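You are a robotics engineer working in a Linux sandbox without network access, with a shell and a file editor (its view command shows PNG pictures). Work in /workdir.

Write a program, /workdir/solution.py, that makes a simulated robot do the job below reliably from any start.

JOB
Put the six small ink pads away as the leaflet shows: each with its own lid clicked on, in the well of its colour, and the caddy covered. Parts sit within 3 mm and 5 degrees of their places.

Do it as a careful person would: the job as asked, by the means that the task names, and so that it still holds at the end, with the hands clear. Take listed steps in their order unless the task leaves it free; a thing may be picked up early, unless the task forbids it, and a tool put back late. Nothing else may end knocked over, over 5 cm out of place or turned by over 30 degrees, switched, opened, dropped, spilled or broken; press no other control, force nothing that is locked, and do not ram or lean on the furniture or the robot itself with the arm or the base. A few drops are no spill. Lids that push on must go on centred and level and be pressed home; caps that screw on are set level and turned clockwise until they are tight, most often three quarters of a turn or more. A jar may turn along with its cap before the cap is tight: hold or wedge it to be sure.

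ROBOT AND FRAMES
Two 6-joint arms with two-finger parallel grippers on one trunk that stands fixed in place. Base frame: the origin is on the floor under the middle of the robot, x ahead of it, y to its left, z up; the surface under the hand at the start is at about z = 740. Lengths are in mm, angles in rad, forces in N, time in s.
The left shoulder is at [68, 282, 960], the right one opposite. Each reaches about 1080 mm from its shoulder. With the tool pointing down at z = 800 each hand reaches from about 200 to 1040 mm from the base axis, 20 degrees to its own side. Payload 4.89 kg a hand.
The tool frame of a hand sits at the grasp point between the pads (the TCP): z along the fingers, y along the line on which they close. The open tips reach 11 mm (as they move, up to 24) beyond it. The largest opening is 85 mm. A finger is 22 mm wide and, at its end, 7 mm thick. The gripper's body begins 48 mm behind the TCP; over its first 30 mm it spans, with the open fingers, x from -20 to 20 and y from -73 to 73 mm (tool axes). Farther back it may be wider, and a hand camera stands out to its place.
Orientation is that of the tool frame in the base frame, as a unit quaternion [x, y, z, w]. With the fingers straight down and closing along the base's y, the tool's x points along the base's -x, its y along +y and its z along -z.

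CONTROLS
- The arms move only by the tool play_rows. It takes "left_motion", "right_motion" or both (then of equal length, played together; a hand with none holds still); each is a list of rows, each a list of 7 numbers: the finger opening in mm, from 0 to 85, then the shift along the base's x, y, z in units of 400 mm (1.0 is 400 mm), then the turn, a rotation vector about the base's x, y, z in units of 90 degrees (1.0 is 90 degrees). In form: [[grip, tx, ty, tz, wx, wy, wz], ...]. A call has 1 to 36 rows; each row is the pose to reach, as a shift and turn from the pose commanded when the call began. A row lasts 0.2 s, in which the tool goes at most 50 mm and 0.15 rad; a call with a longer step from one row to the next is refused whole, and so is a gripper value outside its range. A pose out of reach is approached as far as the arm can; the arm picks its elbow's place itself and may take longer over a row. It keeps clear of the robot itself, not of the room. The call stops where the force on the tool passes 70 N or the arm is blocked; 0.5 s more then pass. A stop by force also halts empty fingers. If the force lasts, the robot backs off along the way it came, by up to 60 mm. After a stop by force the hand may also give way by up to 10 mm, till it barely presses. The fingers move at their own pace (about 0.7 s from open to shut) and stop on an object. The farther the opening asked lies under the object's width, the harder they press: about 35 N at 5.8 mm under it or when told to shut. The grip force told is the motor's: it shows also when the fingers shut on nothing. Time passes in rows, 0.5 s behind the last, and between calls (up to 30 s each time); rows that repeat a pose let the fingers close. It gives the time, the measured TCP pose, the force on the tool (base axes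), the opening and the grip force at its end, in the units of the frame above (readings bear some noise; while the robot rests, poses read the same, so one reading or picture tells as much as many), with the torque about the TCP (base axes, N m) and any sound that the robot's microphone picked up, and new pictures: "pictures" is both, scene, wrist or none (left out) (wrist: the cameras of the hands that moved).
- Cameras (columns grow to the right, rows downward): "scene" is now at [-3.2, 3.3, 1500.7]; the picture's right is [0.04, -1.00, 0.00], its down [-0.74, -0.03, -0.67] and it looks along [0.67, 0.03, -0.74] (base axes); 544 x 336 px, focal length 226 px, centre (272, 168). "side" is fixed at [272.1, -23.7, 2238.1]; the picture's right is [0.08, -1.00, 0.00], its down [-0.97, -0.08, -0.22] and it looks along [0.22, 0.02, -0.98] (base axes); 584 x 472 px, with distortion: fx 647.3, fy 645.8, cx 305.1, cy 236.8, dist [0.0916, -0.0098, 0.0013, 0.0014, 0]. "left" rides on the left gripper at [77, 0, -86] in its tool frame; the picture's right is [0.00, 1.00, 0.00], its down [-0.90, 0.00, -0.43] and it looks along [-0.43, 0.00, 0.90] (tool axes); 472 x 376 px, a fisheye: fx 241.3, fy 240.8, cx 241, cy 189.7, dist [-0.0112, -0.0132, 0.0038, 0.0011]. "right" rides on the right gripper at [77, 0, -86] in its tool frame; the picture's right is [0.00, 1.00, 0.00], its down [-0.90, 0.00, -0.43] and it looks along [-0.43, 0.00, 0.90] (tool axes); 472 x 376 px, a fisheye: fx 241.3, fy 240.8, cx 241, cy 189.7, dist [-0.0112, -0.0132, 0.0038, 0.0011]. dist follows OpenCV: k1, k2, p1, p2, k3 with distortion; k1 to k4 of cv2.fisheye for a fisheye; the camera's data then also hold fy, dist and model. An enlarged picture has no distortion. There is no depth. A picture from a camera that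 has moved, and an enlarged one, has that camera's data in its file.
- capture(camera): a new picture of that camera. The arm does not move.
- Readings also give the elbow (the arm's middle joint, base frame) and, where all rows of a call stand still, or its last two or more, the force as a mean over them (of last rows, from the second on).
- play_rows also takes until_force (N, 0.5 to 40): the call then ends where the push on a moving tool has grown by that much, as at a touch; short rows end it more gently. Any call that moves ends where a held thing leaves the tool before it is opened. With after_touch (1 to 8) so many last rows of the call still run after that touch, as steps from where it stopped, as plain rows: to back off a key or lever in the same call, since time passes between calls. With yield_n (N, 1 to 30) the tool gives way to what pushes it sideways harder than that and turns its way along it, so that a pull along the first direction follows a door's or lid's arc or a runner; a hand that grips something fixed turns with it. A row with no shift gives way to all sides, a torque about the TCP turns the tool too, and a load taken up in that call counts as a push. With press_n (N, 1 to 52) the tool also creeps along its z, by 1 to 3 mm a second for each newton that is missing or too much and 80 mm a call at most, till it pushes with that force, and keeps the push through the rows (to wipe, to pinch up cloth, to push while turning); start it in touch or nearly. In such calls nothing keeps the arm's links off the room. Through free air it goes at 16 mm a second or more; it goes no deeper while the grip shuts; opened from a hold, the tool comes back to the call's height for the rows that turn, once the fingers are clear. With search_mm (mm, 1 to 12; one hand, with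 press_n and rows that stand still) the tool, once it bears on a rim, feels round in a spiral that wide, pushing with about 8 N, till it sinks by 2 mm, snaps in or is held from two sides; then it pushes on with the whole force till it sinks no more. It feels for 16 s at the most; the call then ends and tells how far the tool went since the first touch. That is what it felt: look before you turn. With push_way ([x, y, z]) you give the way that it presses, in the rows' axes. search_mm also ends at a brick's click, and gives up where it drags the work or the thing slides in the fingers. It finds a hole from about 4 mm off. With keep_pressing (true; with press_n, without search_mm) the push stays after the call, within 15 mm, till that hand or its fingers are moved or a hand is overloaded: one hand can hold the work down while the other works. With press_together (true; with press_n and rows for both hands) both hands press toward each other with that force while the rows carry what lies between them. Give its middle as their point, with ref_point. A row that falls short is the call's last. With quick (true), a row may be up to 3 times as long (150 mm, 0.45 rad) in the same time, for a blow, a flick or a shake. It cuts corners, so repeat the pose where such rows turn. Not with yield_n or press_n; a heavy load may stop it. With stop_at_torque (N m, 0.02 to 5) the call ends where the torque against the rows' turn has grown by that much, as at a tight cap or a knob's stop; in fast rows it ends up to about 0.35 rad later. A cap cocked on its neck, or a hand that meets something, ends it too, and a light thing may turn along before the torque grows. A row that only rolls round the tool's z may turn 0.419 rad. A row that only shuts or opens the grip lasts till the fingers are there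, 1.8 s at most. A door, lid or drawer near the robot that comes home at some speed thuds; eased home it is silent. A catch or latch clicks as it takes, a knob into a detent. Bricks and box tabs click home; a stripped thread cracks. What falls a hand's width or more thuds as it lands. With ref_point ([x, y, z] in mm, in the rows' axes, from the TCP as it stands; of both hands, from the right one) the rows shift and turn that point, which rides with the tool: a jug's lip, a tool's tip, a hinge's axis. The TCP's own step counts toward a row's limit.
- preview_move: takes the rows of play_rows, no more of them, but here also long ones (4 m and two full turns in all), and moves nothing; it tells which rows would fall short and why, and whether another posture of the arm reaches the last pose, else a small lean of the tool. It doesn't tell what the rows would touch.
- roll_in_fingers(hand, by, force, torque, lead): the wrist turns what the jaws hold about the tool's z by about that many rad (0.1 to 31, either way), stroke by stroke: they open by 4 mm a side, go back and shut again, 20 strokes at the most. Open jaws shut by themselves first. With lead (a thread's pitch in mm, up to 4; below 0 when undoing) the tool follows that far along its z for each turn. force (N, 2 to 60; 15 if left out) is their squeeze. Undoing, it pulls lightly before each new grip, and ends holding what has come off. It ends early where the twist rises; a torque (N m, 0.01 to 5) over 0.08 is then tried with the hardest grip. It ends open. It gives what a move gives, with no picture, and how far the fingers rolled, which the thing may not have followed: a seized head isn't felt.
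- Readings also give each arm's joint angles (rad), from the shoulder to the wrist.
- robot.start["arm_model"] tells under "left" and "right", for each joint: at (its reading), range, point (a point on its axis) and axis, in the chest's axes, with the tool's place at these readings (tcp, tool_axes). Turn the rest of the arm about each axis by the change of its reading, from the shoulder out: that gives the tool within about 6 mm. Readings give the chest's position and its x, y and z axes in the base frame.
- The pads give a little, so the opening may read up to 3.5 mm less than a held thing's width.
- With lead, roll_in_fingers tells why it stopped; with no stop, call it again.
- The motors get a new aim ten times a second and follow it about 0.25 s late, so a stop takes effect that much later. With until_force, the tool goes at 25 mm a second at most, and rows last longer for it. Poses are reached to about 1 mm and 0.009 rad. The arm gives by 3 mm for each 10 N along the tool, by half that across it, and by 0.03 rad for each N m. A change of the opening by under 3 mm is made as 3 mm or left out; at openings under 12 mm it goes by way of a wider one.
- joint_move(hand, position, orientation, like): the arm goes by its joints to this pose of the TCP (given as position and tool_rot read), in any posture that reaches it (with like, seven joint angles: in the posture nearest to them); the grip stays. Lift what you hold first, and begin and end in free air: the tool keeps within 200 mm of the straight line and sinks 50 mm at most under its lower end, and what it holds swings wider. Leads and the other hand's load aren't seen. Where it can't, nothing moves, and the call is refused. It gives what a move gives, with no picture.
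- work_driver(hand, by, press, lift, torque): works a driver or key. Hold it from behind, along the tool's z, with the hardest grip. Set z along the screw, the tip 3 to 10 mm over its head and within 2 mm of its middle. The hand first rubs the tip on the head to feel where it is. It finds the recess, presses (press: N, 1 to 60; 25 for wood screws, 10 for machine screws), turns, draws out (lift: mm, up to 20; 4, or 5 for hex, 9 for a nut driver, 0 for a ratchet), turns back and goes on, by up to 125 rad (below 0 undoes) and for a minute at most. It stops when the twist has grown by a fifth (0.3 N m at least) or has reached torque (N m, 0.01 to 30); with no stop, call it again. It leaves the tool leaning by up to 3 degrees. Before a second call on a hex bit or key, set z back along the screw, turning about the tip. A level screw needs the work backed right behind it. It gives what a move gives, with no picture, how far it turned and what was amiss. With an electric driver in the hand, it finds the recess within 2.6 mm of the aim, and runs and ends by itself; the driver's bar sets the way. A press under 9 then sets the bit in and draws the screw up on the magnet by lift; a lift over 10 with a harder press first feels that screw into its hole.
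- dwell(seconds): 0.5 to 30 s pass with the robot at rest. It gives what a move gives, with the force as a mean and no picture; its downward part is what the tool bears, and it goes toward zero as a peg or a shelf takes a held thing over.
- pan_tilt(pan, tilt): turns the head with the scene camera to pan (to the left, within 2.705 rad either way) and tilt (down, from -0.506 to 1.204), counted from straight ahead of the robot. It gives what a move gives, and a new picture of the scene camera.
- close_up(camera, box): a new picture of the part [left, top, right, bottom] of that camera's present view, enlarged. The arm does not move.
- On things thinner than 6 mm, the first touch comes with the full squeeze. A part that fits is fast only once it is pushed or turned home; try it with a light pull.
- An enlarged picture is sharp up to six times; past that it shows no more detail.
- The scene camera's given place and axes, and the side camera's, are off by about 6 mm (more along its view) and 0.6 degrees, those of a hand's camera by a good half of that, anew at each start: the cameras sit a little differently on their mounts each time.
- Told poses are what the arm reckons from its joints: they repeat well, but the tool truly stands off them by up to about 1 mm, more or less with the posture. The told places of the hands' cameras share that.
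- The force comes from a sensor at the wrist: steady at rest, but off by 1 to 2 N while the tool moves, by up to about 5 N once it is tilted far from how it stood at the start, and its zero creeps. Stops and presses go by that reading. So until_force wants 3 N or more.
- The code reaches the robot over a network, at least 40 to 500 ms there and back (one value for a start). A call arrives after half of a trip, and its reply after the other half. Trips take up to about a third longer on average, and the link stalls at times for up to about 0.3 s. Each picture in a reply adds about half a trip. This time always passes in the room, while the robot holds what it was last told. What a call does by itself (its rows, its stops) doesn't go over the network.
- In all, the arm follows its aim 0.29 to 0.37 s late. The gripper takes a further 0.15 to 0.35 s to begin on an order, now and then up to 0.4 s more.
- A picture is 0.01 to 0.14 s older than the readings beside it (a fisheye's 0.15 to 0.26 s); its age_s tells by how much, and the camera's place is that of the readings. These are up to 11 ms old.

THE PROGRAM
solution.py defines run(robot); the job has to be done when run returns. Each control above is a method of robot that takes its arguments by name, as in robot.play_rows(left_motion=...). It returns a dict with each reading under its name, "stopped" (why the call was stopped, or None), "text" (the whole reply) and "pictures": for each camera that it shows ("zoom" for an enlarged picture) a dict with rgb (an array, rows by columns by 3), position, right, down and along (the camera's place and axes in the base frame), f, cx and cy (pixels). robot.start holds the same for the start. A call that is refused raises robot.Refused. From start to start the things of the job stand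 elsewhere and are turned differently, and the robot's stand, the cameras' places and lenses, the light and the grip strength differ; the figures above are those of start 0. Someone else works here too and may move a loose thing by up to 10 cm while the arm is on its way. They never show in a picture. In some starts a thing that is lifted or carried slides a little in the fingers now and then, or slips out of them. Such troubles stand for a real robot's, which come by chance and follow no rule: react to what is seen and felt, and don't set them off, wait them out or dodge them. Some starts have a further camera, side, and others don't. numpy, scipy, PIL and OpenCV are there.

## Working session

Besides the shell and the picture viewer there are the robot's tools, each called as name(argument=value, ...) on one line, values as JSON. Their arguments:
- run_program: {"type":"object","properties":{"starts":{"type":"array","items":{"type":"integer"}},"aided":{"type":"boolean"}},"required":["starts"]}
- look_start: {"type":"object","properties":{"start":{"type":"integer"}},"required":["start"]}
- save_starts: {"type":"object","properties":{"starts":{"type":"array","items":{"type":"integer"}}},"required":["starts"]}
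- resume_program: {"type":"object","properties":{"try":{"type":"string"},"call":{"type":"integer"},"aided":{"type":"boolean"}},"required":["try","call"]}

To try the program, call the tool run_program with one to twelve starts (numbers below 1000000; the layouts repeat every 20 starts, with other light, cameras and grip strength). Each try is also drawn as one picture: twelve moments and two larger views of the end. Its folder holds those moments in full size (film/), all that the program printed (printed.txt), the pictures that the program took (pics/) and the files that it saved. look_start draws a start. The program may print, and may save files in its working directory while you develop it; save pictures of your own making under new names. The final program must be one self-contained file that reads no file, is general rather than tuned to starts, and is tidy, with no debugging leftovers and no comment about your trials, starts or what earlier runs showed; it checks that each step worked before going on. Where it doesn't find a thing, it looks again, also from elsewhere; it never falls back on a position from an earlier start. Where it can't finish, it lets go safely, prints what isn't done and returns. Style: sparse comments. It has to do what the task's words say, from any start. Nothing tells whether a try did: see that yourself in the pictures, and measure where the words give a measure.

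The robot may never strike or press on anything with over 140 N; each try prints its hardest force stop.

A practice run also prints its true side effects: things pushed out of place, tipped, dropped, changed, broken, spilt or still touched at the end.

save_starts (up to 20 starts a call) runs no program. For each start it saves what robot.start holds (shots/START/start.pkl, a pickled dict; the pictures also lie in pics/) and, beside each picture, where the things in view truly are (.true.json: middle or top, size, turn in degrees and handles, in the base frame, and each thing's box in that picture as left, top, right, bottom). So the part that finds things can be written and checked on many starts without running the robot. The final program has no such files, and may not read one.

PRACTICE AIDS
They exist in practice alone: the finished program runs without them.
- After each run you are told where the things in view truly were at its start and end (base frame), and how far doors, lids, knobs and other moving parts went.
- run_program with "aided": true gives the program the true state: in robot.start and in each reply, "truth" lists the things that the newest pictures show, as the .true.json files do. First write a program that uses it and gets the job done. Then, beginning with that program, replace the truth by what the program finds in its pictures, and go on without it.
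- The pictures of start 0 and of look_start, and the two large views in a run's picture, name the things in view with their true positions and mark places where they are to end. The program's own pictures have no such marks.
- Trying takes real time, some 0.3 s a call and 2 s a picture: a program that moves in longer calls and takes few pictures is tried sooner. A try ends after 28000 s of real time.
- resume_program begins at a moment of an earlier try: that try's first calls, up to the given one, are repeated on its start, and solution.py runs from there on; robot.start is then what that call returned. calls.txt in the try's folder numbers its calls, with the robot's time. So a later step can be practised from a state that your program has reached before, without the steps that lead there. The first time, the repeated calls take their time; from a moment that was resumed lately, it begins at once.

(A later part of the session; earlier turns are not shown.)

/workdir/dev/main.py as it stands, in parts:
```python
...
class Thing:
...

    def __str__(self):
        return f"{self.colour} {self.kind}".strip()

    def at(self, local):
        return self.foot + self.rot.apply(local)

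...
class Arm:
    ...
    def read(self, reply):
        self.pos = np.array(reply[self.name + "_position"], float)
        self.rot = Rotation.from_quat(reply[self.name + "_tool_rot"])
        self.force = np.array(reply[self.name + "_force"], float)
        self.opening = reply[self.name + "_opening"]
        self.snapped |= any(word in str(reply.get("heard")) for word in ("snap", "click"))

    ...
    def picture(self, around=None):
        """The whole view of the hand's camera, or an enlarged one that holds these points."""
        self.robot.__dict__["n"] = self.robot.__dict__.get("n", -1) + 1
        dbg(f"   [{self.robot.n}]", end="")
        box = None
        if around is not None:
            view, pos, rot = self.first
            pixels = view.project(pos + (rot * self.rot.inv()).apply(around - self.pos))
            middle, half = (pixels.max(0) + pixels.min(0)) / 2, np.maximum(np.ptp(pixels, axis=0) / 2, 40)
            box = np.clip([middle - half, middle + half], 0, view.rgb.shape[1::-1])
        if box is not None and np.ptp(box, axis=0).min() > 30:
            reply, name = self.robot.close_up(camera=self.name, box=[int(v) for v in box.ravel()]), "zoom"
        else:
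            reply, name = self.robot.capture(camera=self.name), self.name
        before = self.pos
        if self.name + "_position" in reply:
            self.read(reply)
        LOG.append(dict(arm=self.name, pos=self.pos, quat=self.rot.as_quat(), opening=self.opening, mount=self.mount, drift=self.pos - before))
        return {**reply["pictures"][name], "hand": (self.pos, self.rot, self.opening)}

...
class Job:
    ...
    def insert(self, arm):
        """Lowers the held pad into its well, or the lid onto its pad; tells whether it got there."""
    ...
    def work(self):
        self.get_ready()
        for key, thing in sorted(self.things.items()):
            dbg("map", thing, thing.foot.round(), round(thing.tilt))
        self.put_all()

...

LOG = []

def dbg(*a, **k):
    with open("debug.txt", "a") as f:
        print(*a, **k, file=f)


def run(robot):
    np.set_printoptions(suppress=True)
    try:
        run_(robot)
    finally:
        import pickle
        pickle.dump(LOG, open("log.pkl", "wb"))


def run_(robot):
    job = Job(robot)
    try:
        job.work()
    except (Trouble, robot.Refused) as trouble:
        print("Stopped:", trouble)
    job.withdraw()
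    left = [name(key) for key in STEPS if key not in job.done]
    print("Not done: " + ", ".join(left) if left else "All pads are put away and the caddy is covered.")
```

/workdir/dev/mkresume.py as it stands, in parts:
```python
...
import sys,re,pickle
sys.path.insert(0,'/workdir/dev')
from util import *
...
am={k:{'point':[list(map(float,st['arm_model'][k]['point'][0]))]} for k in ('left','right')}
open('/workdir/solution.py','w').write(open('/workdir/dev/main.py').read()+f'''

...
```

run_program(starts=[84,90,91,92,93,94,95,96,97,98,99,100], aided=true)

```text
start 84: the program ran to its end; ended at 494 s after 330 calls; force stops 0; side effects: none; picture: runs/033_start84/film.png
truly, at the start (base frame, mm): ink caddy middle [820.0, -50.0, 768.0], turned -90.0 degrees; small ink pad middle [881.0, 209.0, 759.0], turned 139.0 degrees; small ink pad middle [809.0, 144.0, 759.0], turned 32.0 degrees; small ink pad middle [810.0, 387.0, 757.0], turned 30.0 degrees; small ink pad middle [738.0, 159.0, 759.0], turned -170.0 degrees; small ink pad middle [747.0, 386.0, 758.0], turned -82.0 degrees; small ink pad middle [616.0, 154.0, 759.0], turned 176.0 degrees; caddy cover middle [793.0, -308.0, 764.0], turned 83.0 degrees; small ink lid middle [545.0, -360.0, 746.0], turned -133.0 degrees; small ink lid middle [583.0, -94.0, 752.0], turned 53.0 degrees; small ink lid middle [632.0, -18.0, 754.0], turned -78.0 degrees; small ink lid middle [647.0, 84.0, 754.0], turned 120.0 degrees; small ink lid middle [650.0, -410.0, 754.0], turned -90.0 degrees; small ink lid middle [597.0, -276.0, 754.0], turned 75.0 degrees; brown project board middle [760.0, -50.0, 744.0], turned -90.0 degrees
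truly, at the end (base frame, mm): ink caddy middle [819.0, -56.0, 768.0], turned -90.0 degrees; small ink pad middle [852.0, 7.0, 765.0], turned -179.0 degrees; small ink pad middle [851.0, -57.0, 765.0], turned 30.0 degrees; small ink pad middle [852.0, -120.0, 765.0], turned 86.0 degrees; small ink pad middle [786.0, 7.0, 765.0], turned -130.0 degrees; small ink pad middle [785.0, -57.0, 765.0], turned -79.0 degrees; small ink pad middle [786.0, -120.0, 765.0], turned 135.0 degrees; caddy cover middle [819.0, -57.0, 799.0], turned 90.0 degrees; small ink lid middle [852.0, 7.0, 775.0], turned -129.0 degrees; small ink lid middle [851.0, -57.0, 775.0], turned 51.0 degrees; small ink lid middle [852.0, -120.0, 775.0], turned -79.0 degrees; small ink lid middle [786.0, 7.0, 775.0], turned 120.0 degrees; small ink lid middle [785.0, -57.0, 775.0], turned -90.0 degrees; small ink lid middle [786.0, -120.0, 775.0], turned 78.0 degrees; folded teal t-shirt middle [695.0, -632.0, 771.0], turned -89.0 degrees; folded teal t-shirt middle [698.0, -628.0, 750.0], turned -91.0 degrees
cover: slipped out of the fingers
All pads are put away and the caddy is covered.

start 90: the program ran to its end; ended at 501 s after 334 calls; force stops 0; side effects: none; picture: runs/033_start90/film.png
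truly, at the start (base frame, mm): ink caddy middle [877.0, 16.0, 768.0], turned -91.0 degrees; small ink pad middle [923.0, 303.0, 759.0], turned -180.0 degrees; small ink pad middle [920.0, 224.0, 759.0], turned -113.0 degrees; small ink pad middle [777.0, 280.0, 759.0], turned 130.0 degrees; small ink pad middle [840.0, 169.0, 759.0], turned 123.0 degrees; small ink pad middle [843.0, 380.0, 759.0], turned 154.0 degrees; small ink pad middle [675.0, 273.0, 759.0], turned 57.0 degrees; caddy cover middle [910.0, -316.0, 764.0], turned 164.0 degrees; small ink lid middle [666.0, -188.0, 754.0], turned -125.0 degrees; small ink lid middle [551.0, 5.0, 746.0], turned 60.0 degrees; small ink lid middle [589.0, -118.0, 746.0], turned -28.0 degrees; small ink lid middle [576.0, 119.0, 746.0], turned -39.0 degrees; small ink lid middle [731.0, -354.0, 754.0], turned -70.0 degrees; small ink lid middle [733.0, -176.0, 754.0], turned 117.0 degrees; brown project board middle [817.0, 16.0, 744.0], turned -91.0 degrees
truly, at the end (base frame, mm): ink caddy middle [876.0, 9.0, 768.0], turned -90.0 degrees; small ink pad middle [909.0, 73.0, 765.0], turned -140.0 degrees; small ink pad middle [909.0, 10.0, 765.0], turned -114.0 degrees; small ink pad middle [908.0, -55.0, 765.0], turned 65.0 degrees; small ink pad middle [843.0, 73.0, 765.0], turned -141.0 degrees; small ink pad middle [844.0, 9.0, 765.0], turned -148.0 degrees; small ink pad middle [843.0, -56.0, 765.0], turned 17.0 degrees; caddy cover middle [877.0, 8.0, 799.0], turned 90.0 degrees; small ink lid middle [909.0, 73.0, 775.0], turned -124.0 degrees; small ink lid middle [909.0, 10.0, 775.0], turned 74.0 degrees; small ink lid middle [908.0, -55.0, 775.0], turned -27.0 degrees; small ink lid middle [843.0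, 73.0, 775.0], turned -39.0 degrees; small ink lid middle [844.0, 9.0, 775.0], turned -69.0 degrees; small ink lid middle [843.0, -56.0, 775.0], turned 117.0 degrees; folded teal t-shirt middle [745.0, -582.0, 771.0], turned -89.0 degrees; folded teal t-shirt middle [748.0, -578.0, 750.0], turned -91.0 degrees
All pads are put away and the caddy is covered.

start 91: the program ran to its end; ended at 427 s after 295 calls; force stops 0; side effects: none; picture: runs/033_start91/film.png
truly, at the start (base frame, mm): ink caddy middle [770.0, 100.0, 768.0], turned -90.0 degrees; small ink pad middle [838.0, 334.0, 759.0], turned -141.0 degrees; small ink pad middle [737.0, 279.0, 759.0], turned -173.0 degrees; small ink pad middle [666.0, 510.0, 759.0], turned 177.0 degrees; small ink pad middle [805.0, 258.0, 759.0], turned -173.0 degrees; small ink pad middle [755.0, 415.0, 759.0], turned 12.0 degrees; small ink pad middle [472.0, 381.0, 751.0], turned -19.0 degrees; caddy cover middle [780.0, -175.0, 764.0], turned -90.0 degrees; small ink lid middle [612.0, -62.0, 754.0], turned 22.0 degrees; small ink lid middle [572.0, 226.0, 754.0], turned 5.0 degrees; small ink lid middle [606.0, 7.0, 754.0], turned 18.0 degrees; small ink lid middle [567.0, 159.0, 754.0], turned 172.0 degrees; small ink lid middle [559.0, -214.0, 754.0], turned 123.0 degrees; small ink lid middle [541.0, -51.0, 754.0], turned 102.0 degrees; brown project board middle [710.0, 100.0, 744.0], turned -90.0 degrees
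truly, at the end (base frame, mm): ink caddy middle [769.0, 93.0, 768.0], turned -90.0 degrees; small ink pad middle [802.0, 156.0, 765.0], turned -100.0 degrees; small ink pad middle [801.0, 92.0, 765.0], turned -169.0 degrees; small ink pad middle [802.0, 28.0, 765.0], turned 138.0 degrees; small ink pad middle [735.0, 157.0, 765.0], turned -100.0 degrees; small ink pad middle [736.0, 92.0, 765.0], turned 12.0 degrees; small ink pad middle [736.0, 28.0, 765.0], turned -58.0 degrees; caddy cover middle [769.0, 92.0, 799.0], turned -90.0 degrees; small ink lid middle [802.0, 156.0, 775.0], turned 22.0 degrees; small ink lid middle [801.0, 92.0, 775.0], turned 5.0 degrees; small ink lid middle [802.0, 28.0, 775.0], turned 20.0 degrees; small ink lid middle [735.0, 157.0, 775.0], turned 173.0 degrees; small ink lid middle [736.0, 92.0, 775.0], turned 123.0 degrees; small ink lid middle [736.0, 28.0, 775.0], turned 102.0 degrees; folded teal t-shirt middle [645.0, -482.0, 771.0], turned -89.0 degrees; folded teal t-shirt middle [648.0, -478.0, 750.0], turned -91.0 degrees
All pads are put away and the caddy is covered.

start 92: the program ran to its end; ended at 536 s after 335 calls; force stops 0; side effects: none; picture: runs/033_start92/film.png
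truly, at the start (base frame, mm): ink caddy middle [870.0, 50.0, 768.0], turned -90.0 degrees; small ink pad middle [857.0, 363.0, 759.0], turned 26.0 degrees; small ink pad middle [801.0, 233.0, 759.0], turned 179.0 degrees; small ink pad middle [764.0, 315.0, 759.0], turned -119.0 degrees; small ink pad middle [912.0, 205.0, 759.0], turned -4.0 degrees; small ink pad middle [937.0, 391.0, 759.0], turned -163.0 degrees; small ink pad middle [587.0, 334.0, 751.0], turned 57.0 degrees; caddy cover middle [880.0, -225.0, 764.0], turned -90.0 degrees; small ink lid middle [750.0, -126.0, 754.0], turned 34.0 degrees; small ink lid middle [678.0, 102.0, 754.0], turned -173.0 degrees; small ink lid middle [649.0, -84.0, 754.0], turned 2.0 degrees; small ink lid middle [747.0, -9.0, 754.0], turned 178.0 degrees; small ink lid middle [630.0, -204.0, 751.0], turned 48.0 degrees; small ink lid middle [635.0, 185.0, 753.0], turned -44.0 degrees; brown project board middle [810.0, 50.0, 744.0], turned -90.0 degrees; folded teal t-shirt middle [745.0, -532.0, 771.0], turned -89.0 degrees
truly, at the end (base frame, mm): ink caddy middle [870.0, 44.0, 768.0], turned -90.0 degrees; small ink pad middle [903.0, 107.0, 765.0], turned 66.0 degrees; small ink pad middle [903.0, 43.0, 765.0], turned 179.0 degrees; small ink pad middle [903.0, -21.0, 765.0], turned -169.0 degrees; small ink pad middle [837.0, 107.0, 765.0], turned 52.0 degrees; small ink pad middle [837.0, 43.0, 765.0], turned -162.0 degrees; small ink pad middle [838.0, -21.0, 765.0], turned 55.0 degrees; caddy cover middle [871.0, 43.0, 799.0], turned -90.0 degrees; small ink lid middle [903.0, 107.0, 775.0], turned 30.0 degrees; small ink lid middle [903.0, 43.0, 775.0], turned -174.0 degrees; small ink lid middle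 [903.0, -21.0, 775.0], turned 1.0 degrees; small ink lid middle [837.0, 107.0, 775.0], turned 179.0 degrees; small ink lid middle [837.0, 43.0, 775.0], turned 48.0 degrees; small ink lid middle [838.0, -21.0, 775.0], turned -44.0 degrees; folded teal t-shirt middle [745.0, -532.0, 771.0], turned -89.0 degrees; folded teal t-shirt middle [748.0, -528.0, 750.0], turned -91.0 degrees
All pads are put away and the caddy is covered.

start 93: the program ran to its end; ended at 551 s after 283 calls; force stops 0; side effects: none; picture: runs/033_start93/film.png
truly, at the start (base frame, mm): ink caddy middle [820.0, -50.0, 768.0], turned -90.0 degrees; small ink pad middle [790.0, 366.0, 759.0], turned 137.0 degrees; small ink pad middle [736.0, 107.0, 759.0], turned 65.0 degrees; small ink pad middle [834.0, 235.0, 759.0], turned -142.0 degrees; small ink pad middle [819.0, 135.0, 759.0], turned 26.0 degrees; small ink pad middle [718.0, 370.0, 759.0], turned 67.0 degrees; small ink pad middle [698.0, -41.0, 759.0], turned -125.0 degrees; caddy cover middle [830.0, -325.0, 764.0], turned -90.0 degrees; small ink lid middle [689.0, -425.0, 754.0], turned -27.0 degrees; small ink lid middle [645.0, 116.0, 754.0], turned -160.0 degrees; small ink lid middle [623.0, -433.0, 754.0], turned 153.0 degrees; small ink lid middle [612.0, -51.0, 754.0], turned 180.0 degrees; small ink lid middle [598.0, -174.0, 754.0], turned -62.0 degrees; small ink lid middle [531.0, -318.0, 746.0], turned 127.0 degrees; brown project board middle [760.0, -50.0, 744.0], turned -90.0 degrees
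truly, at the end (base frame, mm): ink caddy middle [820.0, -56.0, 768.0], turned -90.0 degrees; small ink pad middle [852.0, 8.0, 765.0], turned 171.0 degrees; small ink pad middle [853.0, -56.0, 765.0], turned 106.0 degrees; small ink pad middle [852.0, -120.0, 765.0], turned -176.0 degrees; small ink pad middle [786.0, 7.0, 765.0], turned 66.0 degrees; small ink pad middle [787.0, -56.0, 765.0], turned 66.0 degrees; small ink pad middle [786.0, -121.0, 765.0], turned -164.0 degrees; caddy cover middle [820.0, -57.0, 799.0], turned -90.0 degrees; small ink lid middle [852.0, 8.0, 775.0], turned -27.0 degrees; small ink lid middle [853.0, -56.0, 775.0], turned -155.0 degrees; small ink lid middle [852.0, -120.0, 775.0], turned 153.0 degrees; small ink lid middle [786.0, 7.0, 775.0], turned 180.0 degrees; small ink lid middle [787.0, -56.0, 775.0], turned -62.0 degrees; small ink lid middle [786.0, -121.0, 775.0], turned 128.0 degrees; folded teal t-shirt middle [695.0, -632.0, 771.0], turned -89.0 degrees; folded teal t-shirt middle [698.0, -628.0, 750.0], turned -91.0 degrees
All pads are put away and the caddy is covered.

start 94: the program ran to its end; ended at 472 s after 320 calls; force stops 0; side effects: none; picture: runs/033_start94/film.png
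truly, at the start (base frame, mm): ink caddy middle [810.0, -49.0, 768.0], turned -89.0 degrees; small ink pad middle [787.0, 333.0, 759.0], turned 98.0 degrees; small ink pad middle [742.0, 105.0, 759.0], turned -72.0 degrees; small ink pad middle [897.0, 208.0, 759.0], turned -106.0 degrees; small ink pad middle [811.0, 168.0, 759.0], turned -72.0 degrees; small ink pad middle [710.0, 212.0, 759.0], turned -84.0 degrees; small ink pad middle [487.0, 190.0, 751.0], turned 108.0 degrees; caddy cover middle [771.0, -318.0, 764.0], turned -170.0 degrees; small ink lid middle [577.0, -260.0, 752.0], turned -80.0 degrees; small ink lid middle [541.0, 122.0, 746.0], turned 3.0 degrees; small ink lid middle [611.0, -133.0, 754.0], turned 0.0 degrees; small ink lid middle [623.0, 214.0, 754.0], turned 108.0 degrees; small ink lid middle [597.0, -372.0, 754.0], turned 163.0 degrees; small ink lid middle [536.0, -28.0, 746.0], turned -132.0 degrees; brown project board middle [750.0, -50.0, 744.0], turned -89.0 degrees
truly, at the end (base frame, mm): ink caddy middle [809.0, -56.0, 768.0], turned -88.0 degrees; small ink pad middle [840.0, 9.0, 765.0], turned 138.0 degrees; small ink pad middle [841.0, -56.0, 765.0], turned -21.0 degrees; small ink pad middle [844.0, -120.0, 765.0], turned -170.0 degrees; small ink pad middle [774.0, 6.0, 765.0], turned -35.0 degrees; small ink pad middle [776.0, -57.0, 765.0], turned -83.0 degrees; small ink pad middle [778.0, -122.0, 765.0], turned 53.0 degrees; caddy cover middle [810.0, -57.0, 799.0], turned -88.0 degrees; small ink lid middle [840.0, 9.0, 775.0], turned -79.0 degrees; small ink lid middle [841.0, -56.0, 775.0], turned 3.0 degrees; small ink lid middle [844.0, -120.0, 775.0], turned 1.0 degrees; small ink lid middle [774.0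, 6.0, 775.0], turned 109.0 degrees; small ink lid middle [776.0, -57.0, 775.0], turned 161.0 degrees; small ink lid middle [778.0, -122.0, 775.0], turned -128.0 degrees; folded teal t-shirt middle [695.0, -632.0, 771.0], turned -89.0 degrees; folded teal t-shirt middle [698.0, -628.0, 750.0], turned -91.0 degrees
All pads are put away and the caddy is covered.

start 95: the program ran to its end; ended at 554 s after 305 calls; force stops 0; side effects: none; picture: runs/033_start95/film.png
truly, at the start (base frame, mm): ink caddy middle [873.0, 54.0, 768.0], turned -91.0 degrees; small ink pad middle [846.0, 375.0, 759.0], turned 109.0 degrees; small ink pad middle [803.0, 274.0, 759.0], turned -90.0 degrees; small ink pad middle [798.0, 473.0, 759.0], turned 162.0 degrees; small ink pad middle [893.0, 223.0, 759.0], turned 106.0 degrees; small ink pad middle [862.0, 479.0, 759.0], turned -75.0 degrees; small ink pad middle [736.0, 289.0, 759.0], turned 85.0 degrees; caddy cover middle [880.0, -221.0, 764.0], turned -91.0 degrees; small ink lid middle [660.0, -217.0, 754.0], turned -91.0 degrees; small ink lid middle [732.0, 369.0, 754.0], turned 174.0 degrees; small ink lid middle [754.0, -101.0, 754.0], turned 123.0 degrees; small ink lid middle [635.0, 36.0, 752.0], turned 50.0 degrees; small ink lid middle [648.0, -297.0, 754.0], turned -103.0 degrees; small ink lid middle [634.0, -91.0, 752.0], turned -2.0 degrees; brown project board middle [813.0, 54.0, 744.0], turned -91.0 degrees
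truly, at the end (base frame, mm): ink caddy middle [872.0, 47.0, 768.0], turned -90.0 degrees; small ink pad middle [905.0, 111.0, 765.0], turned 144.0 degrees; small ink pad middle [904.0, 46.0, 765.0], turned -89.0 degrees; small ink pad middle [904.0, -17.0, 765.0], turned 157.0 degrees; small ink pad middle [840.0, 112.0, 765.0], turned 127.0 degrees; small ink pad middle [839.0, 48.0, 765.0], turned -75.0 degrees; small ink pad middle [839.0, -17.0, 765.0], turned 45.0 degrees; caddy cover middle [873.0, 46.0, 799.0], turned -90.0 degrees; small ink lid middle [905.0, 111.0, 775.0], turned -91.0 degrees; small ink lid middle [904.0, 46.0, 775.0], turned 174.0 degrees; small ink lid middle [904.0, -17.0, 775.0], turned 124.0 degrees; small ink lid middle [840.0, 112.0, 775.0], turned 49.0 degrees; small ink lid middle [839.0, 48.0, 775.0], turned -102.0 degrees; small ink lid middle [839.0, -17.0, 775.0], turned -2.0 degrees; folded teal t-shirt middle [745.0, -532.0, 771.0], turned -89.0 degrees; folded teal t-shirt middle [748.0, -528.0, 750.0], turned -91.0 degrees
All pads are put away and the caddy is covered.

start 96: the program ran to its end; ended at 566 s after 342 calls; force stops 0; side effects: none; picture: runs/033_start96/film.png
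truly, at the start (base frame, mm): ink caddy middle [770.0, 100.0, 768.0], turned -90.0 degrees; small ink pad middle [725.0, 411.0, 759.0], turned -37.0 degrees; small ink pad middle [714.0, 278.0, 759.0], turned -5.0 degrees; small ink pad middle [863.0, 387.0, 759.0], turned 155.0 degrees; small ink pad middle [787.0, 286.0, 759.0], turned 118.0 degrees; small ink pad middle [864.0, 473.0, 759.0], turned -151.0 degrees; small ink pad middle [556.0, 174.0, 759.0], turned 12.0 degrees; caddy cover middle [780.0, -175.0, 764.0], turned -90.0 degrees; small ink lid middle [623.0, -250.0, 754.0], turned 155.0 degrees; small ink lid middle [526.0, 375.0, 751.0], turned -53.0 degrees; small ink lid middle [594.0, -163.0, 754.0], turned 35.0 degrees; small ink lid middle [639.0, 233.0, 754.0], turned 99.0 degrees; small ink lid middle [448.0, -49.0, 746.0], turned 22.0 degrees; small ink lid middle [540.0, -292.0, 754.0], turned 82.0 degrees; brown project board middle [710.0, 100.0, 744.0], turned -90.0 degrees
truly, at the end (base frame, mm): ink caddy middle [770.0, 95.0, 768.0], turned -90.0 degrees; small ink pad middle [803.0, 159.0, 765.0], turned 10.0 degrees; small ink pad middle [803.0, 95.0, 765.0], turned -6.0 degrees; small ink pad middle [803.0, 31.0, 765.0], turned 155.0 degrees; small ink pad middle [737.0, 158.0, 765.0], turned 159.0 degrees; small ink pad middle [737.0, 94.0, 765.0], turned -150.0 degrees; small ink pad middle [738.0, 31.0, 765.0], turned -27.0 degrees; caddy cover middle [770.0, 94.0, 799.0], turned -90.0 degrees; small ink lid middle [803.0, 159.0, 775.0], turned 155.0 degrees; small ink lid middle [803.0, 95.0, 775.0], turned -52.0 degrees; small ink lid middle [803.0, 31.0, 775.0], turned 34.0 degrees; small ink lid middle [737.0,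 158.0, 775.0], turned 101.0 degrees; small ink lid middle [737.0, 94.0, 775.0], turned 25.0 degrees; small ink lid middle [738.0, 31.0, 775.0], turned 0.0 degrees; folded teal t-shirt middle [645.0, -482.0, 771.0], turned -89.0 degrees; folded teal t-shirt middle [648.0, -478.0, 750.0], turned -91.0 degrees
red pad: slipped out of the fingers
purple lid: slipped out of the fingers
All pads are put away and the caddy is covered.

start 97: the program ran to its end; ended at 542 s after 352 calls; force stops 0; side effects: none; picture: runs/033_start97/film.png
truly, at the start (base frame, mm): ink caddy middle [820.0, -100.0, 768.0], turned -90.0 degrees; small ink pad middle [728.0, 326.0, 759.0], turned 74.0 degrees; small ink pad middle [775.0, 93.0, 759.0], turned -114.0 degrees; small ink pad middle [814.0, 307.0, 759.0], turned 29.0 degrees; small ink pad middle [795.0, -251.0, 759.0], turned 91.0 degrees; small ink pad middle [937.0, 318.0, 757.0], turned -90.0 degrees; small ink pad middle [615.0, 71.0, 759.0], turned 1.0 degrees; caddy cover middle [822.0, -410.0, 764.0], turned 93.0 degrees; small ink lid middle [521.0, -64.0, 746.0], turned 82.0 degrees; small ink lid middle [584.0, 140.0, 752.0], turned 50.0 degrees; small ink lid middle [603.0, -237.0, 754.0], turned 122.0 degrees; small ink lid middle [703.0, 100.0, 754.0], turned 54.0 degrees; small ink lid middle [596.0, -352.0, 754.0], turned 53.0 degrees; small ink lid middle [587.0, -128.0, 753.0], turned -175.0 degrees; brown project board middle [760.0, -100.0, 744.0], turned -90.0 degrees
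truly, at the end (base frame, mm): ink caddy middle [818.0, -107.0, 768.0], turned -90.0 degrees; small ink pad middle [851.0, -42.0, 765.0], turned 78.0 degrees; small ink pad middle [851.0, -106.0, 765.0], turned -114.0 degrees; small ink pad middle [851.0, -171.0, 765.0], turned 25.0 degrees; small ink pad middle [784.0, -43.0, 765.0], turned 64.0 degrees; small ink pad middle [785.0, -107.0, 765.0], turned -87.0 degrees; small ink pad middle [786.0, -172.0, 765.0], turned -40.0 degrees; caddy cover middle [819.0, -107.0, 799.0], turned 90.0 degrees; small ink lid middle [851.0, -42.0, 775.0], turned 80.0 degrees; small ink lid middle [851.0, -106.0, 775.0], turned 51.0 degrees; small ink lid middle [851.0, -171.0, 775.0], turned 123.0 degrees; small ink lid middle [784.0, -43.0, 775.0], turned 53.0 degrees; small ink lid middle [785.0, -107.0, 775.0], turned 53.0 degrees; small ink lid middle [786.0, -172.0, 775.0], turned -178.0 degrees; folded teal t-shirt middle [696.0, -682.0, 771.0], turned -89.0 degrees; folded teal t-shirt middle [699.0, -678.0, 750.0], turned -91.0 degrees
green pad: slipped out of the fingers
All pads are put away and the caddy is covered.

start 98: the program ran to its end; ended at 534 s after 290 calls; force stops 0; side effects: none; picture: runs/033_start98/film.png
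truly, at the start (base frame, mm): ink caddy middle [811.0, -74.0, 768.0], turned 94.0 degrees; small ink pad middle [712.0, 232.0, 759.0], turned -27.0 degrees; small ink pad middle [730.0, 145.0, 759.0], turned 57.0 degrees; small ink pad middle [884.0, 359.0, 759.0], turned -17.0 degrees; small ink pad middle [864.0, 166.0, 759.0], turned 81.0 degrees; small ink pad middle [804.0, 325.0, 759.0], turned -62.0 degrees; small ink pad middle [630.0, 56.0, 759.0], turned -93.0 degrees; caddy cover middle [850.0, -406.0, 764.0], turned -2.0 degrees; small ink lid middle [633.0, -218.0, 754.0], turned 147.0 degrees; small ink lid middle [615.0, 137.0, 754.0], turned -13.0 degrees; small ink lid middle [647.0, -74.0, 754.0], turned -65.0 degrees; small ink lid middle [544.0, 88.0, 746.0], turned -140.0 degrees; small ink lid middle [620.0, -369.0, 754.0], turned 169.0 degrees; small ink lid middle [465.0, -202.0, 746.0], turned -109.0 degrees; brown project board middle [760.0, -50.0, 744.0], turned -90.0 degrees; folded teal t-shirt middle [695.0, -632.0, 771.0], turned -89.0 degrees
truly, at the end (base frame, mm): ink caddy middle [810.0, -71.0, 768.0], turned 93.0 degrees; small ink pad middle [779.0, -136.0, 765.0], turned -28.0 degrees; small ink pad middle [776.0, -73.0, 765.0], turned 57.0 degrees; small ink pad middle [773.0, -9.0, 765.0], turned -13.0 degrees; small ink pad middle [846.0, -133.0, 765.0], turned 46.0 degrees; small ink pad middle [842.0, -68.0, 765.0], turned -135.0 degrees; small ink pad middle [839.0, -5.0, 765.0], turned -88.0 degrees; caddy cover middle [810.0, -70.0, 799.0], turned 93.0 degrees; small ink lid middle [779.0, -136.0, 775.0], turned 152.0 degrees; small ink lid middle [776.0, -73.0, 775.0], turned -26.0 degrees; small ink lid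 middle [773.0, -9.0, 775.0], turned -72.0 degrees; small ink lid middle [846.0, -133.0, 775.0], turned -135.0 degrees; small ink lid middle [842.0, -68.0, 775.0], turned 169.0 degrees; small ink lid middle [839.0, -5.0, 775.0], turned -105.0 degrees; folded teal t-shirt middle [695.0, -632.0, 771.0], turned -89.0 degrees; folded teal t-shirt middle [698.0, -628.0, 750.0], turned -91.0 degrees
All pads are put away and the caddy is covered.

start 99: the program ran to its end; ended at 440 s after 312 calls; force stops 0; side effects: none; picture: runs/033_start99/film.png
truly, at the start (base frame, mm): ink caddy middle [820.0, -50.0, 768.0], turned -90.0 degrees; small ink pad middle [793.0, 248.0, 759.0], turned -93.0 degrees; small ink pad middle [804.0, 102.0, 759.0], turned -11.0 degrees; small ink pad middle [884.0, 257.0, 759.0], turned -146.0 degrees; small ink pad middle [870.0, 130.0, 759.0], turned -90.0 degrees; small ink pad middle [728.0, 194.0, 759.0], turned 44.0 degrees; small ink pad middle [612.0, 319.0, 759.0], turned 139.0 degrees; caddy cover middle [830.0, -325.0, 764.0], turned -90.0 degrees; small ink lid middle [517.0, -163.0, 746.0], turned 20.0 degrees; small ink lid middle [566.0, 212.0, 746.0], turned 9.0 degrees; small ink lid middle [686.0, -295.0, 754.0], turned -55.0 degrees; small ink lid middle [639.0, 84.0, 754.0], turned -112.0 degrees; small ink lid middle [701.0, -442.0, 754.0], turned 8.0 degrees; small ink lid middle [590.0, -192.0, 754.0], turned 82.0 degrees; brown project board middle [760.0, -50.0, 744.0], turned -90.0 degrees; folded teal t-shirt middle [696.0, -632.0, 771.0], turned -89.0 degrees
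truly, at the end (base frame, mm): ink caddy middle [819.0, -57.0, 768.0], turned -90.0 degrees; small ink pad middle [851.0, 7.0, 765.0], turned -58.0 degrees; small ink pad middle [852.0, -58.0, 765.0], turned 49.0 degrees; small ink pad middle [851.0, -121.0, 765.0], turned 174.0 degrees; small ink pad middle [786.0, 7.0, 765.0], turned -54.0 degrees; small ink pad middle [786.0, -58.0, 765.0], turned 44.0 degrees; small ink pad middle [787.0, -122.0, 765.0], turned 103.0 degrees; caddy cover middle [820.0, -58.0, 799.0], turned -90.0 degrees; small ink lid middle [851.0, 7.0, 775.0], turned 20.0 degrees; small ink lid middle [852.0, -58.0, 775.0], turned 9.0 degrees; small ink lid middle [851.0, -121.0, 775.0], turned -55.0 degrees; small ink lid middle [786.0, 7.0, 775.0], turned -109.0 degrees; small ink lid middle [786.0, -58.0, 775.0], turned 8.0 degrees; small ink lid middle [787.0, -122.0, 775.0], turned 79.0 degrees; folded teal t-shirt middle [696.0, -632.0, 771.0], turned -89.0 degrees; folded teal t-shirt middle [699.0, -628.0, 750.0], turned -91.0 degrees
All pads are put away and the caddy is covered.

start 100: the program ran to its end; ended at 463 s after 303 calls; force stops 0; side effects: none; picture: runs/033_start100/film.png
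truly, at the start (base frame, mm): ink caddy middle [820.0, -50.0, 768.0], turned -90.0 degrees; small ink pad middle [805.0, 342.0, 759.0], turned -120.0 degrees; small ink pad middle [797.0, 121.0, 759.0], turned -155.0 degrees; small ink pad middle [874.0, 376.0, 759.0], turned 149.0 degrees; small ink pad middle [867.0, 103.0, 759.0], turned -71.0 degrees; small ink pad middle [778.0, 216.0, 759.0], turned 7.0 degrees; small ink pad middle [538.0, 56.0, 751.0], turned 30.0 degrees; caddy cover middle [818.0, -315.0, 764.0], turned 89.0 degrees; small ink lid middle [651.0, 15.0, 754.0], turned -43.0 degrees; small ink lid middle [466.0, 142.0, 746.0], turned -11.0 degrees; small ink lid middle [567.0, -232.0, 746.0], turned -39.0 degrees; small ink lid middle [646.0, -345.0, 754.0], turned 163.0 degrees; small ink lid middle [701.0, -229.0, 754.0], turned 1.0 degrees; small ink lid middle [581.0, -154.0, 752.0], turned -164.0 degrees; brown project board middle [760.0, -50.0, 744.0], turned -90.0 degrees
truly, at the end (base frame, mm): ink caddy middle [819.0, -56.0, 768.0], turned -90.0 degrees; small ink pad middle [852.0, 8.0, 765.0], turned -78.0 degrees; small ink pad middle [853.0, -56.0, 765.0], turned -152.0 degrees; small ink pad middle [852.0, -119.0, 765.0], turned 110.0 degrees; small ink pad middle [786.0, 7.0, 765.0], turned 30.0 degrees; small ink pad middle [786.0, -57.0, 765.0], turned 19.0 degrees; small ink pad middle [787.0, -121.0, 765.0], turned 25.0 degrees; caddy cover middle [820.0, -57.0, 799.0], turned 90.0 degrees; small ink lid middle [852.0, 8.0, 775.0], turned -45.0 degrees; small ink lid middle [853.0, -56.0, 775.0], turned -8.0 degrees; small ink lid middle [852.0, -119.0, 775.0], turned -39.0 degrees; small ink lid middle [786.0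, 7.0, 775.0], turned 163.0 degrees; small ink lid middle [786.0, -57.0, 775.0], turned 2.0 degrees; small ink lid middle [787.0, -121.0, 775.0], turned -164.0 degrees; folded teal t-shirt middle [695.0, -632.0, 771.0], turned -89.0 degrees; folded teal t-shirt middle [698.0, -628.0, 750.0], turned -91.0 degrees
All pads are put away and the caddy is covered.
```

```bash
cd /workdir; grep -c -E "BLOCKED|snag|no target|load unseen|early touch|nudge" runs/033*/debug.txt | tr '\n' ' '; echo; grep -h -E "BLOCKED|snag|no target|load unseen|early touch|nudge|   no |fallen|dropped near" runs/033*/debug.txt | sed -E 's/ +\[[0-9]+\]//g' | cut -c1-170; sed -n '/^ *cover$/,$p' runs/033_start84/debug.txt | grep -v check | cut -c1-160
```

```text
runs/033_start100/debug.txt:0 runs/033_start84/debug.txt:0 runs/033_start90/debug.txt:0 runs/033_start91/debug.txt:0 runs/033_start92/debug.txt:0 runs/033_start93/debug.txt:0 runs/033_start94/debug.txt:0 runs/033_start95/debug.txt:0 runs/033_start96/debug.txt:0 runs/033_start97/debug.txt:0 runs/033_start98/debug.txt:0 runs/033_start99/debug.txt:0 
   no blue pad
   dropped near [ 792. -215.  852.] opening 15.2
   no blue pad
   dropped near [771. 259. 841.] opening 29.6
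   no red pad
   dropped near [725.  19. 849.] opening 29.9
   dropped near [787. -35. 841.] opening 30.4
 cover
   [81]   caddy [819.2 -50.5 753.8] -0.0 -> [819.3 -50.3 753.8] -0.03 share 1.00
   [83]   saw cover at [ 793.2 -308.5  747.2] tilt 0.2 yaw -7.52 share 1.00 likeness 1.00
   shut 25.6
   dropped near [ 792. -215.  852.] opening 15.2
 cover
   [84]   [85]   cover likeness 1.00
   [86]   caddy [819.  -51.1 753.8] -0.0 -> [819.2 -50.8 754. ] -0.05 share 1.00
   [88]   saw cover at [ 793.6 -285.5  747.3] tilt 0.3 yaw -7.86 share 1.00 likeness 1.00
   shut 25.6
   [89]   in hand [-0.07 -1.26  0.  ] rot [ 0.2  0.1 -0. ] share 0.98
   fixed [-0.16 -0.15  0.06] rot [-0.4  0.2 -0.1] share 0.98
   dipped True 0.7 force [ 0.3 -0.1 -1.1]
   drawn force [ 3.1  0.8 -0.5]
   drawn force [0.  5.1 0.6]
   flat force [-0.5  1.9 -0.7]
   touch [ 0.31 -5.37 -0.18] True force [0.3 0.8 0.6]
   [90]   saw cover at [819.3 -57.4 782.2] tilt 0.1 yaw 0.13 share 1.00 likeness 1.00
   cover off [-0.2 -1.3 -0.3] tilt 0.0
```

```bash
cd /workdir; cat > dev/build.py <<'E'
"""dev/main.py -> solution.py without the debugging parts"""
import ast,sys
sys.path.insert(0,'/workdir/dev')
src=open('/workdir/dev/main.py').read()
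lines=src.split('\n')
def rep(a,b):
    global src
    assert src.count(a)==1,(a,src.count(a));src=src.replace(a,b)
def cut(a,b,new=''):
    global src
    i=src.index(a);j=src.index(b,i);src=src[:i]+new+src[j:]
rep('''        for key, thing in sorted(self.things.items()):
            dbg("map", thing, thing.foot.round(), round(thing.tilt))
''','')
cut('LOG = []','def run_(robot)')
rep('def run_(robot)','def run(robot)')
rep('''        self.robot.__dict__["n"] = self.robot.__dict__.get("n", -1) + 1
''','')
rep('        before = self.pos\n','')
cut('        LOG.append(','        return {**reply')
cut('    def __str__(self):','    def at(self')
kill=set()
for n in ast.walk(ast.parse(src)):
    if isinstance(n,ast.Expr) and isinstance(n.value,ast.Call) and getattr(n.value.func,'id','')=='dbg':
        kill|=set(range(n.lineno,n.end_lineno+1))
src='\n'.join(l for i,l in enumerate(src.split('\n'),1) if i not in kill)
compile(src,'solution.py','exec')
assert 'dbg' not in src and 'LOG' not in src
open(sys.argv[1] if len(sys.argv)>1 else '/workdir/solution.py','w').write(src)
print(len(src.split('\n')),'lines')
E
python3 dev/build.py /tmp/clean.py; python3 -m pyflakes /tmp/clean.py 2>&1 | head; python3 - <<'E'
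import ast,re
src=open('/tmp/clean.py').read();t=ast.parse(src)
names=[n.name for n in ast.walk(t) if isinstance(n,(ast.FunctionDef,ast.ClassDef))]
for n in t.body:
    if isinstance(n,ast.Assign):
        names+=[x.id for x in ast.walk(n.targets[0]) if isinstance(x,ast.Name)]
    if isinstance(n,(ast.Import,ast.ImportFrom)): names+=[a.asname or a.name for a in n.names]
print('unused',[n for n in names if len(re.findall(r'\b'+n+r'\b',src))<2])
for f in ast.walk(t):
    if isinstance(f,ast.FunctionDef):
        st={x.id for x in ast.walk(f) if isinstance(x,ast.Name) and isinstance(x.ctx,ast.Store)}|{a.arg for a in f.args.args}
        ld={x.id for x in ast.walk(f) if isinstance(x,ast.Name) and isinstance(x.ctx,ast.Load)}
        if st-ld-{'_'}: print(f.name,st-ld-{'_'})
        sh=st&set(x.name for x in t.body if isinstance(x,(ast.FunctionDef,ast.ClassDef)))
        if sh: print('shadow',f.name,sh)
print([ (i,len(l)) for i,l in enumerate(src.split('\n'),1) if len(l)>120])
E
```

```text
1457 lines
python3.13: No module named pyflakes
unused ['run']
shadow __init__ {'name'}
shadow picture {'name'}
stops {'self'}
shadow free_spot {'spot'}
sight_cover {'self'}
shadow cost {'spot'}
[(389, 121), (506, 122), (509, 132), (524, 127), (539, 133), (551, 132), (572, 128), (591, 124), (602, 121), (910, 123), (970, 123), (1003, 123), (1197, 124), (1199, 121), (1212, 126), (1246, 123), (1370, 124)]
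```

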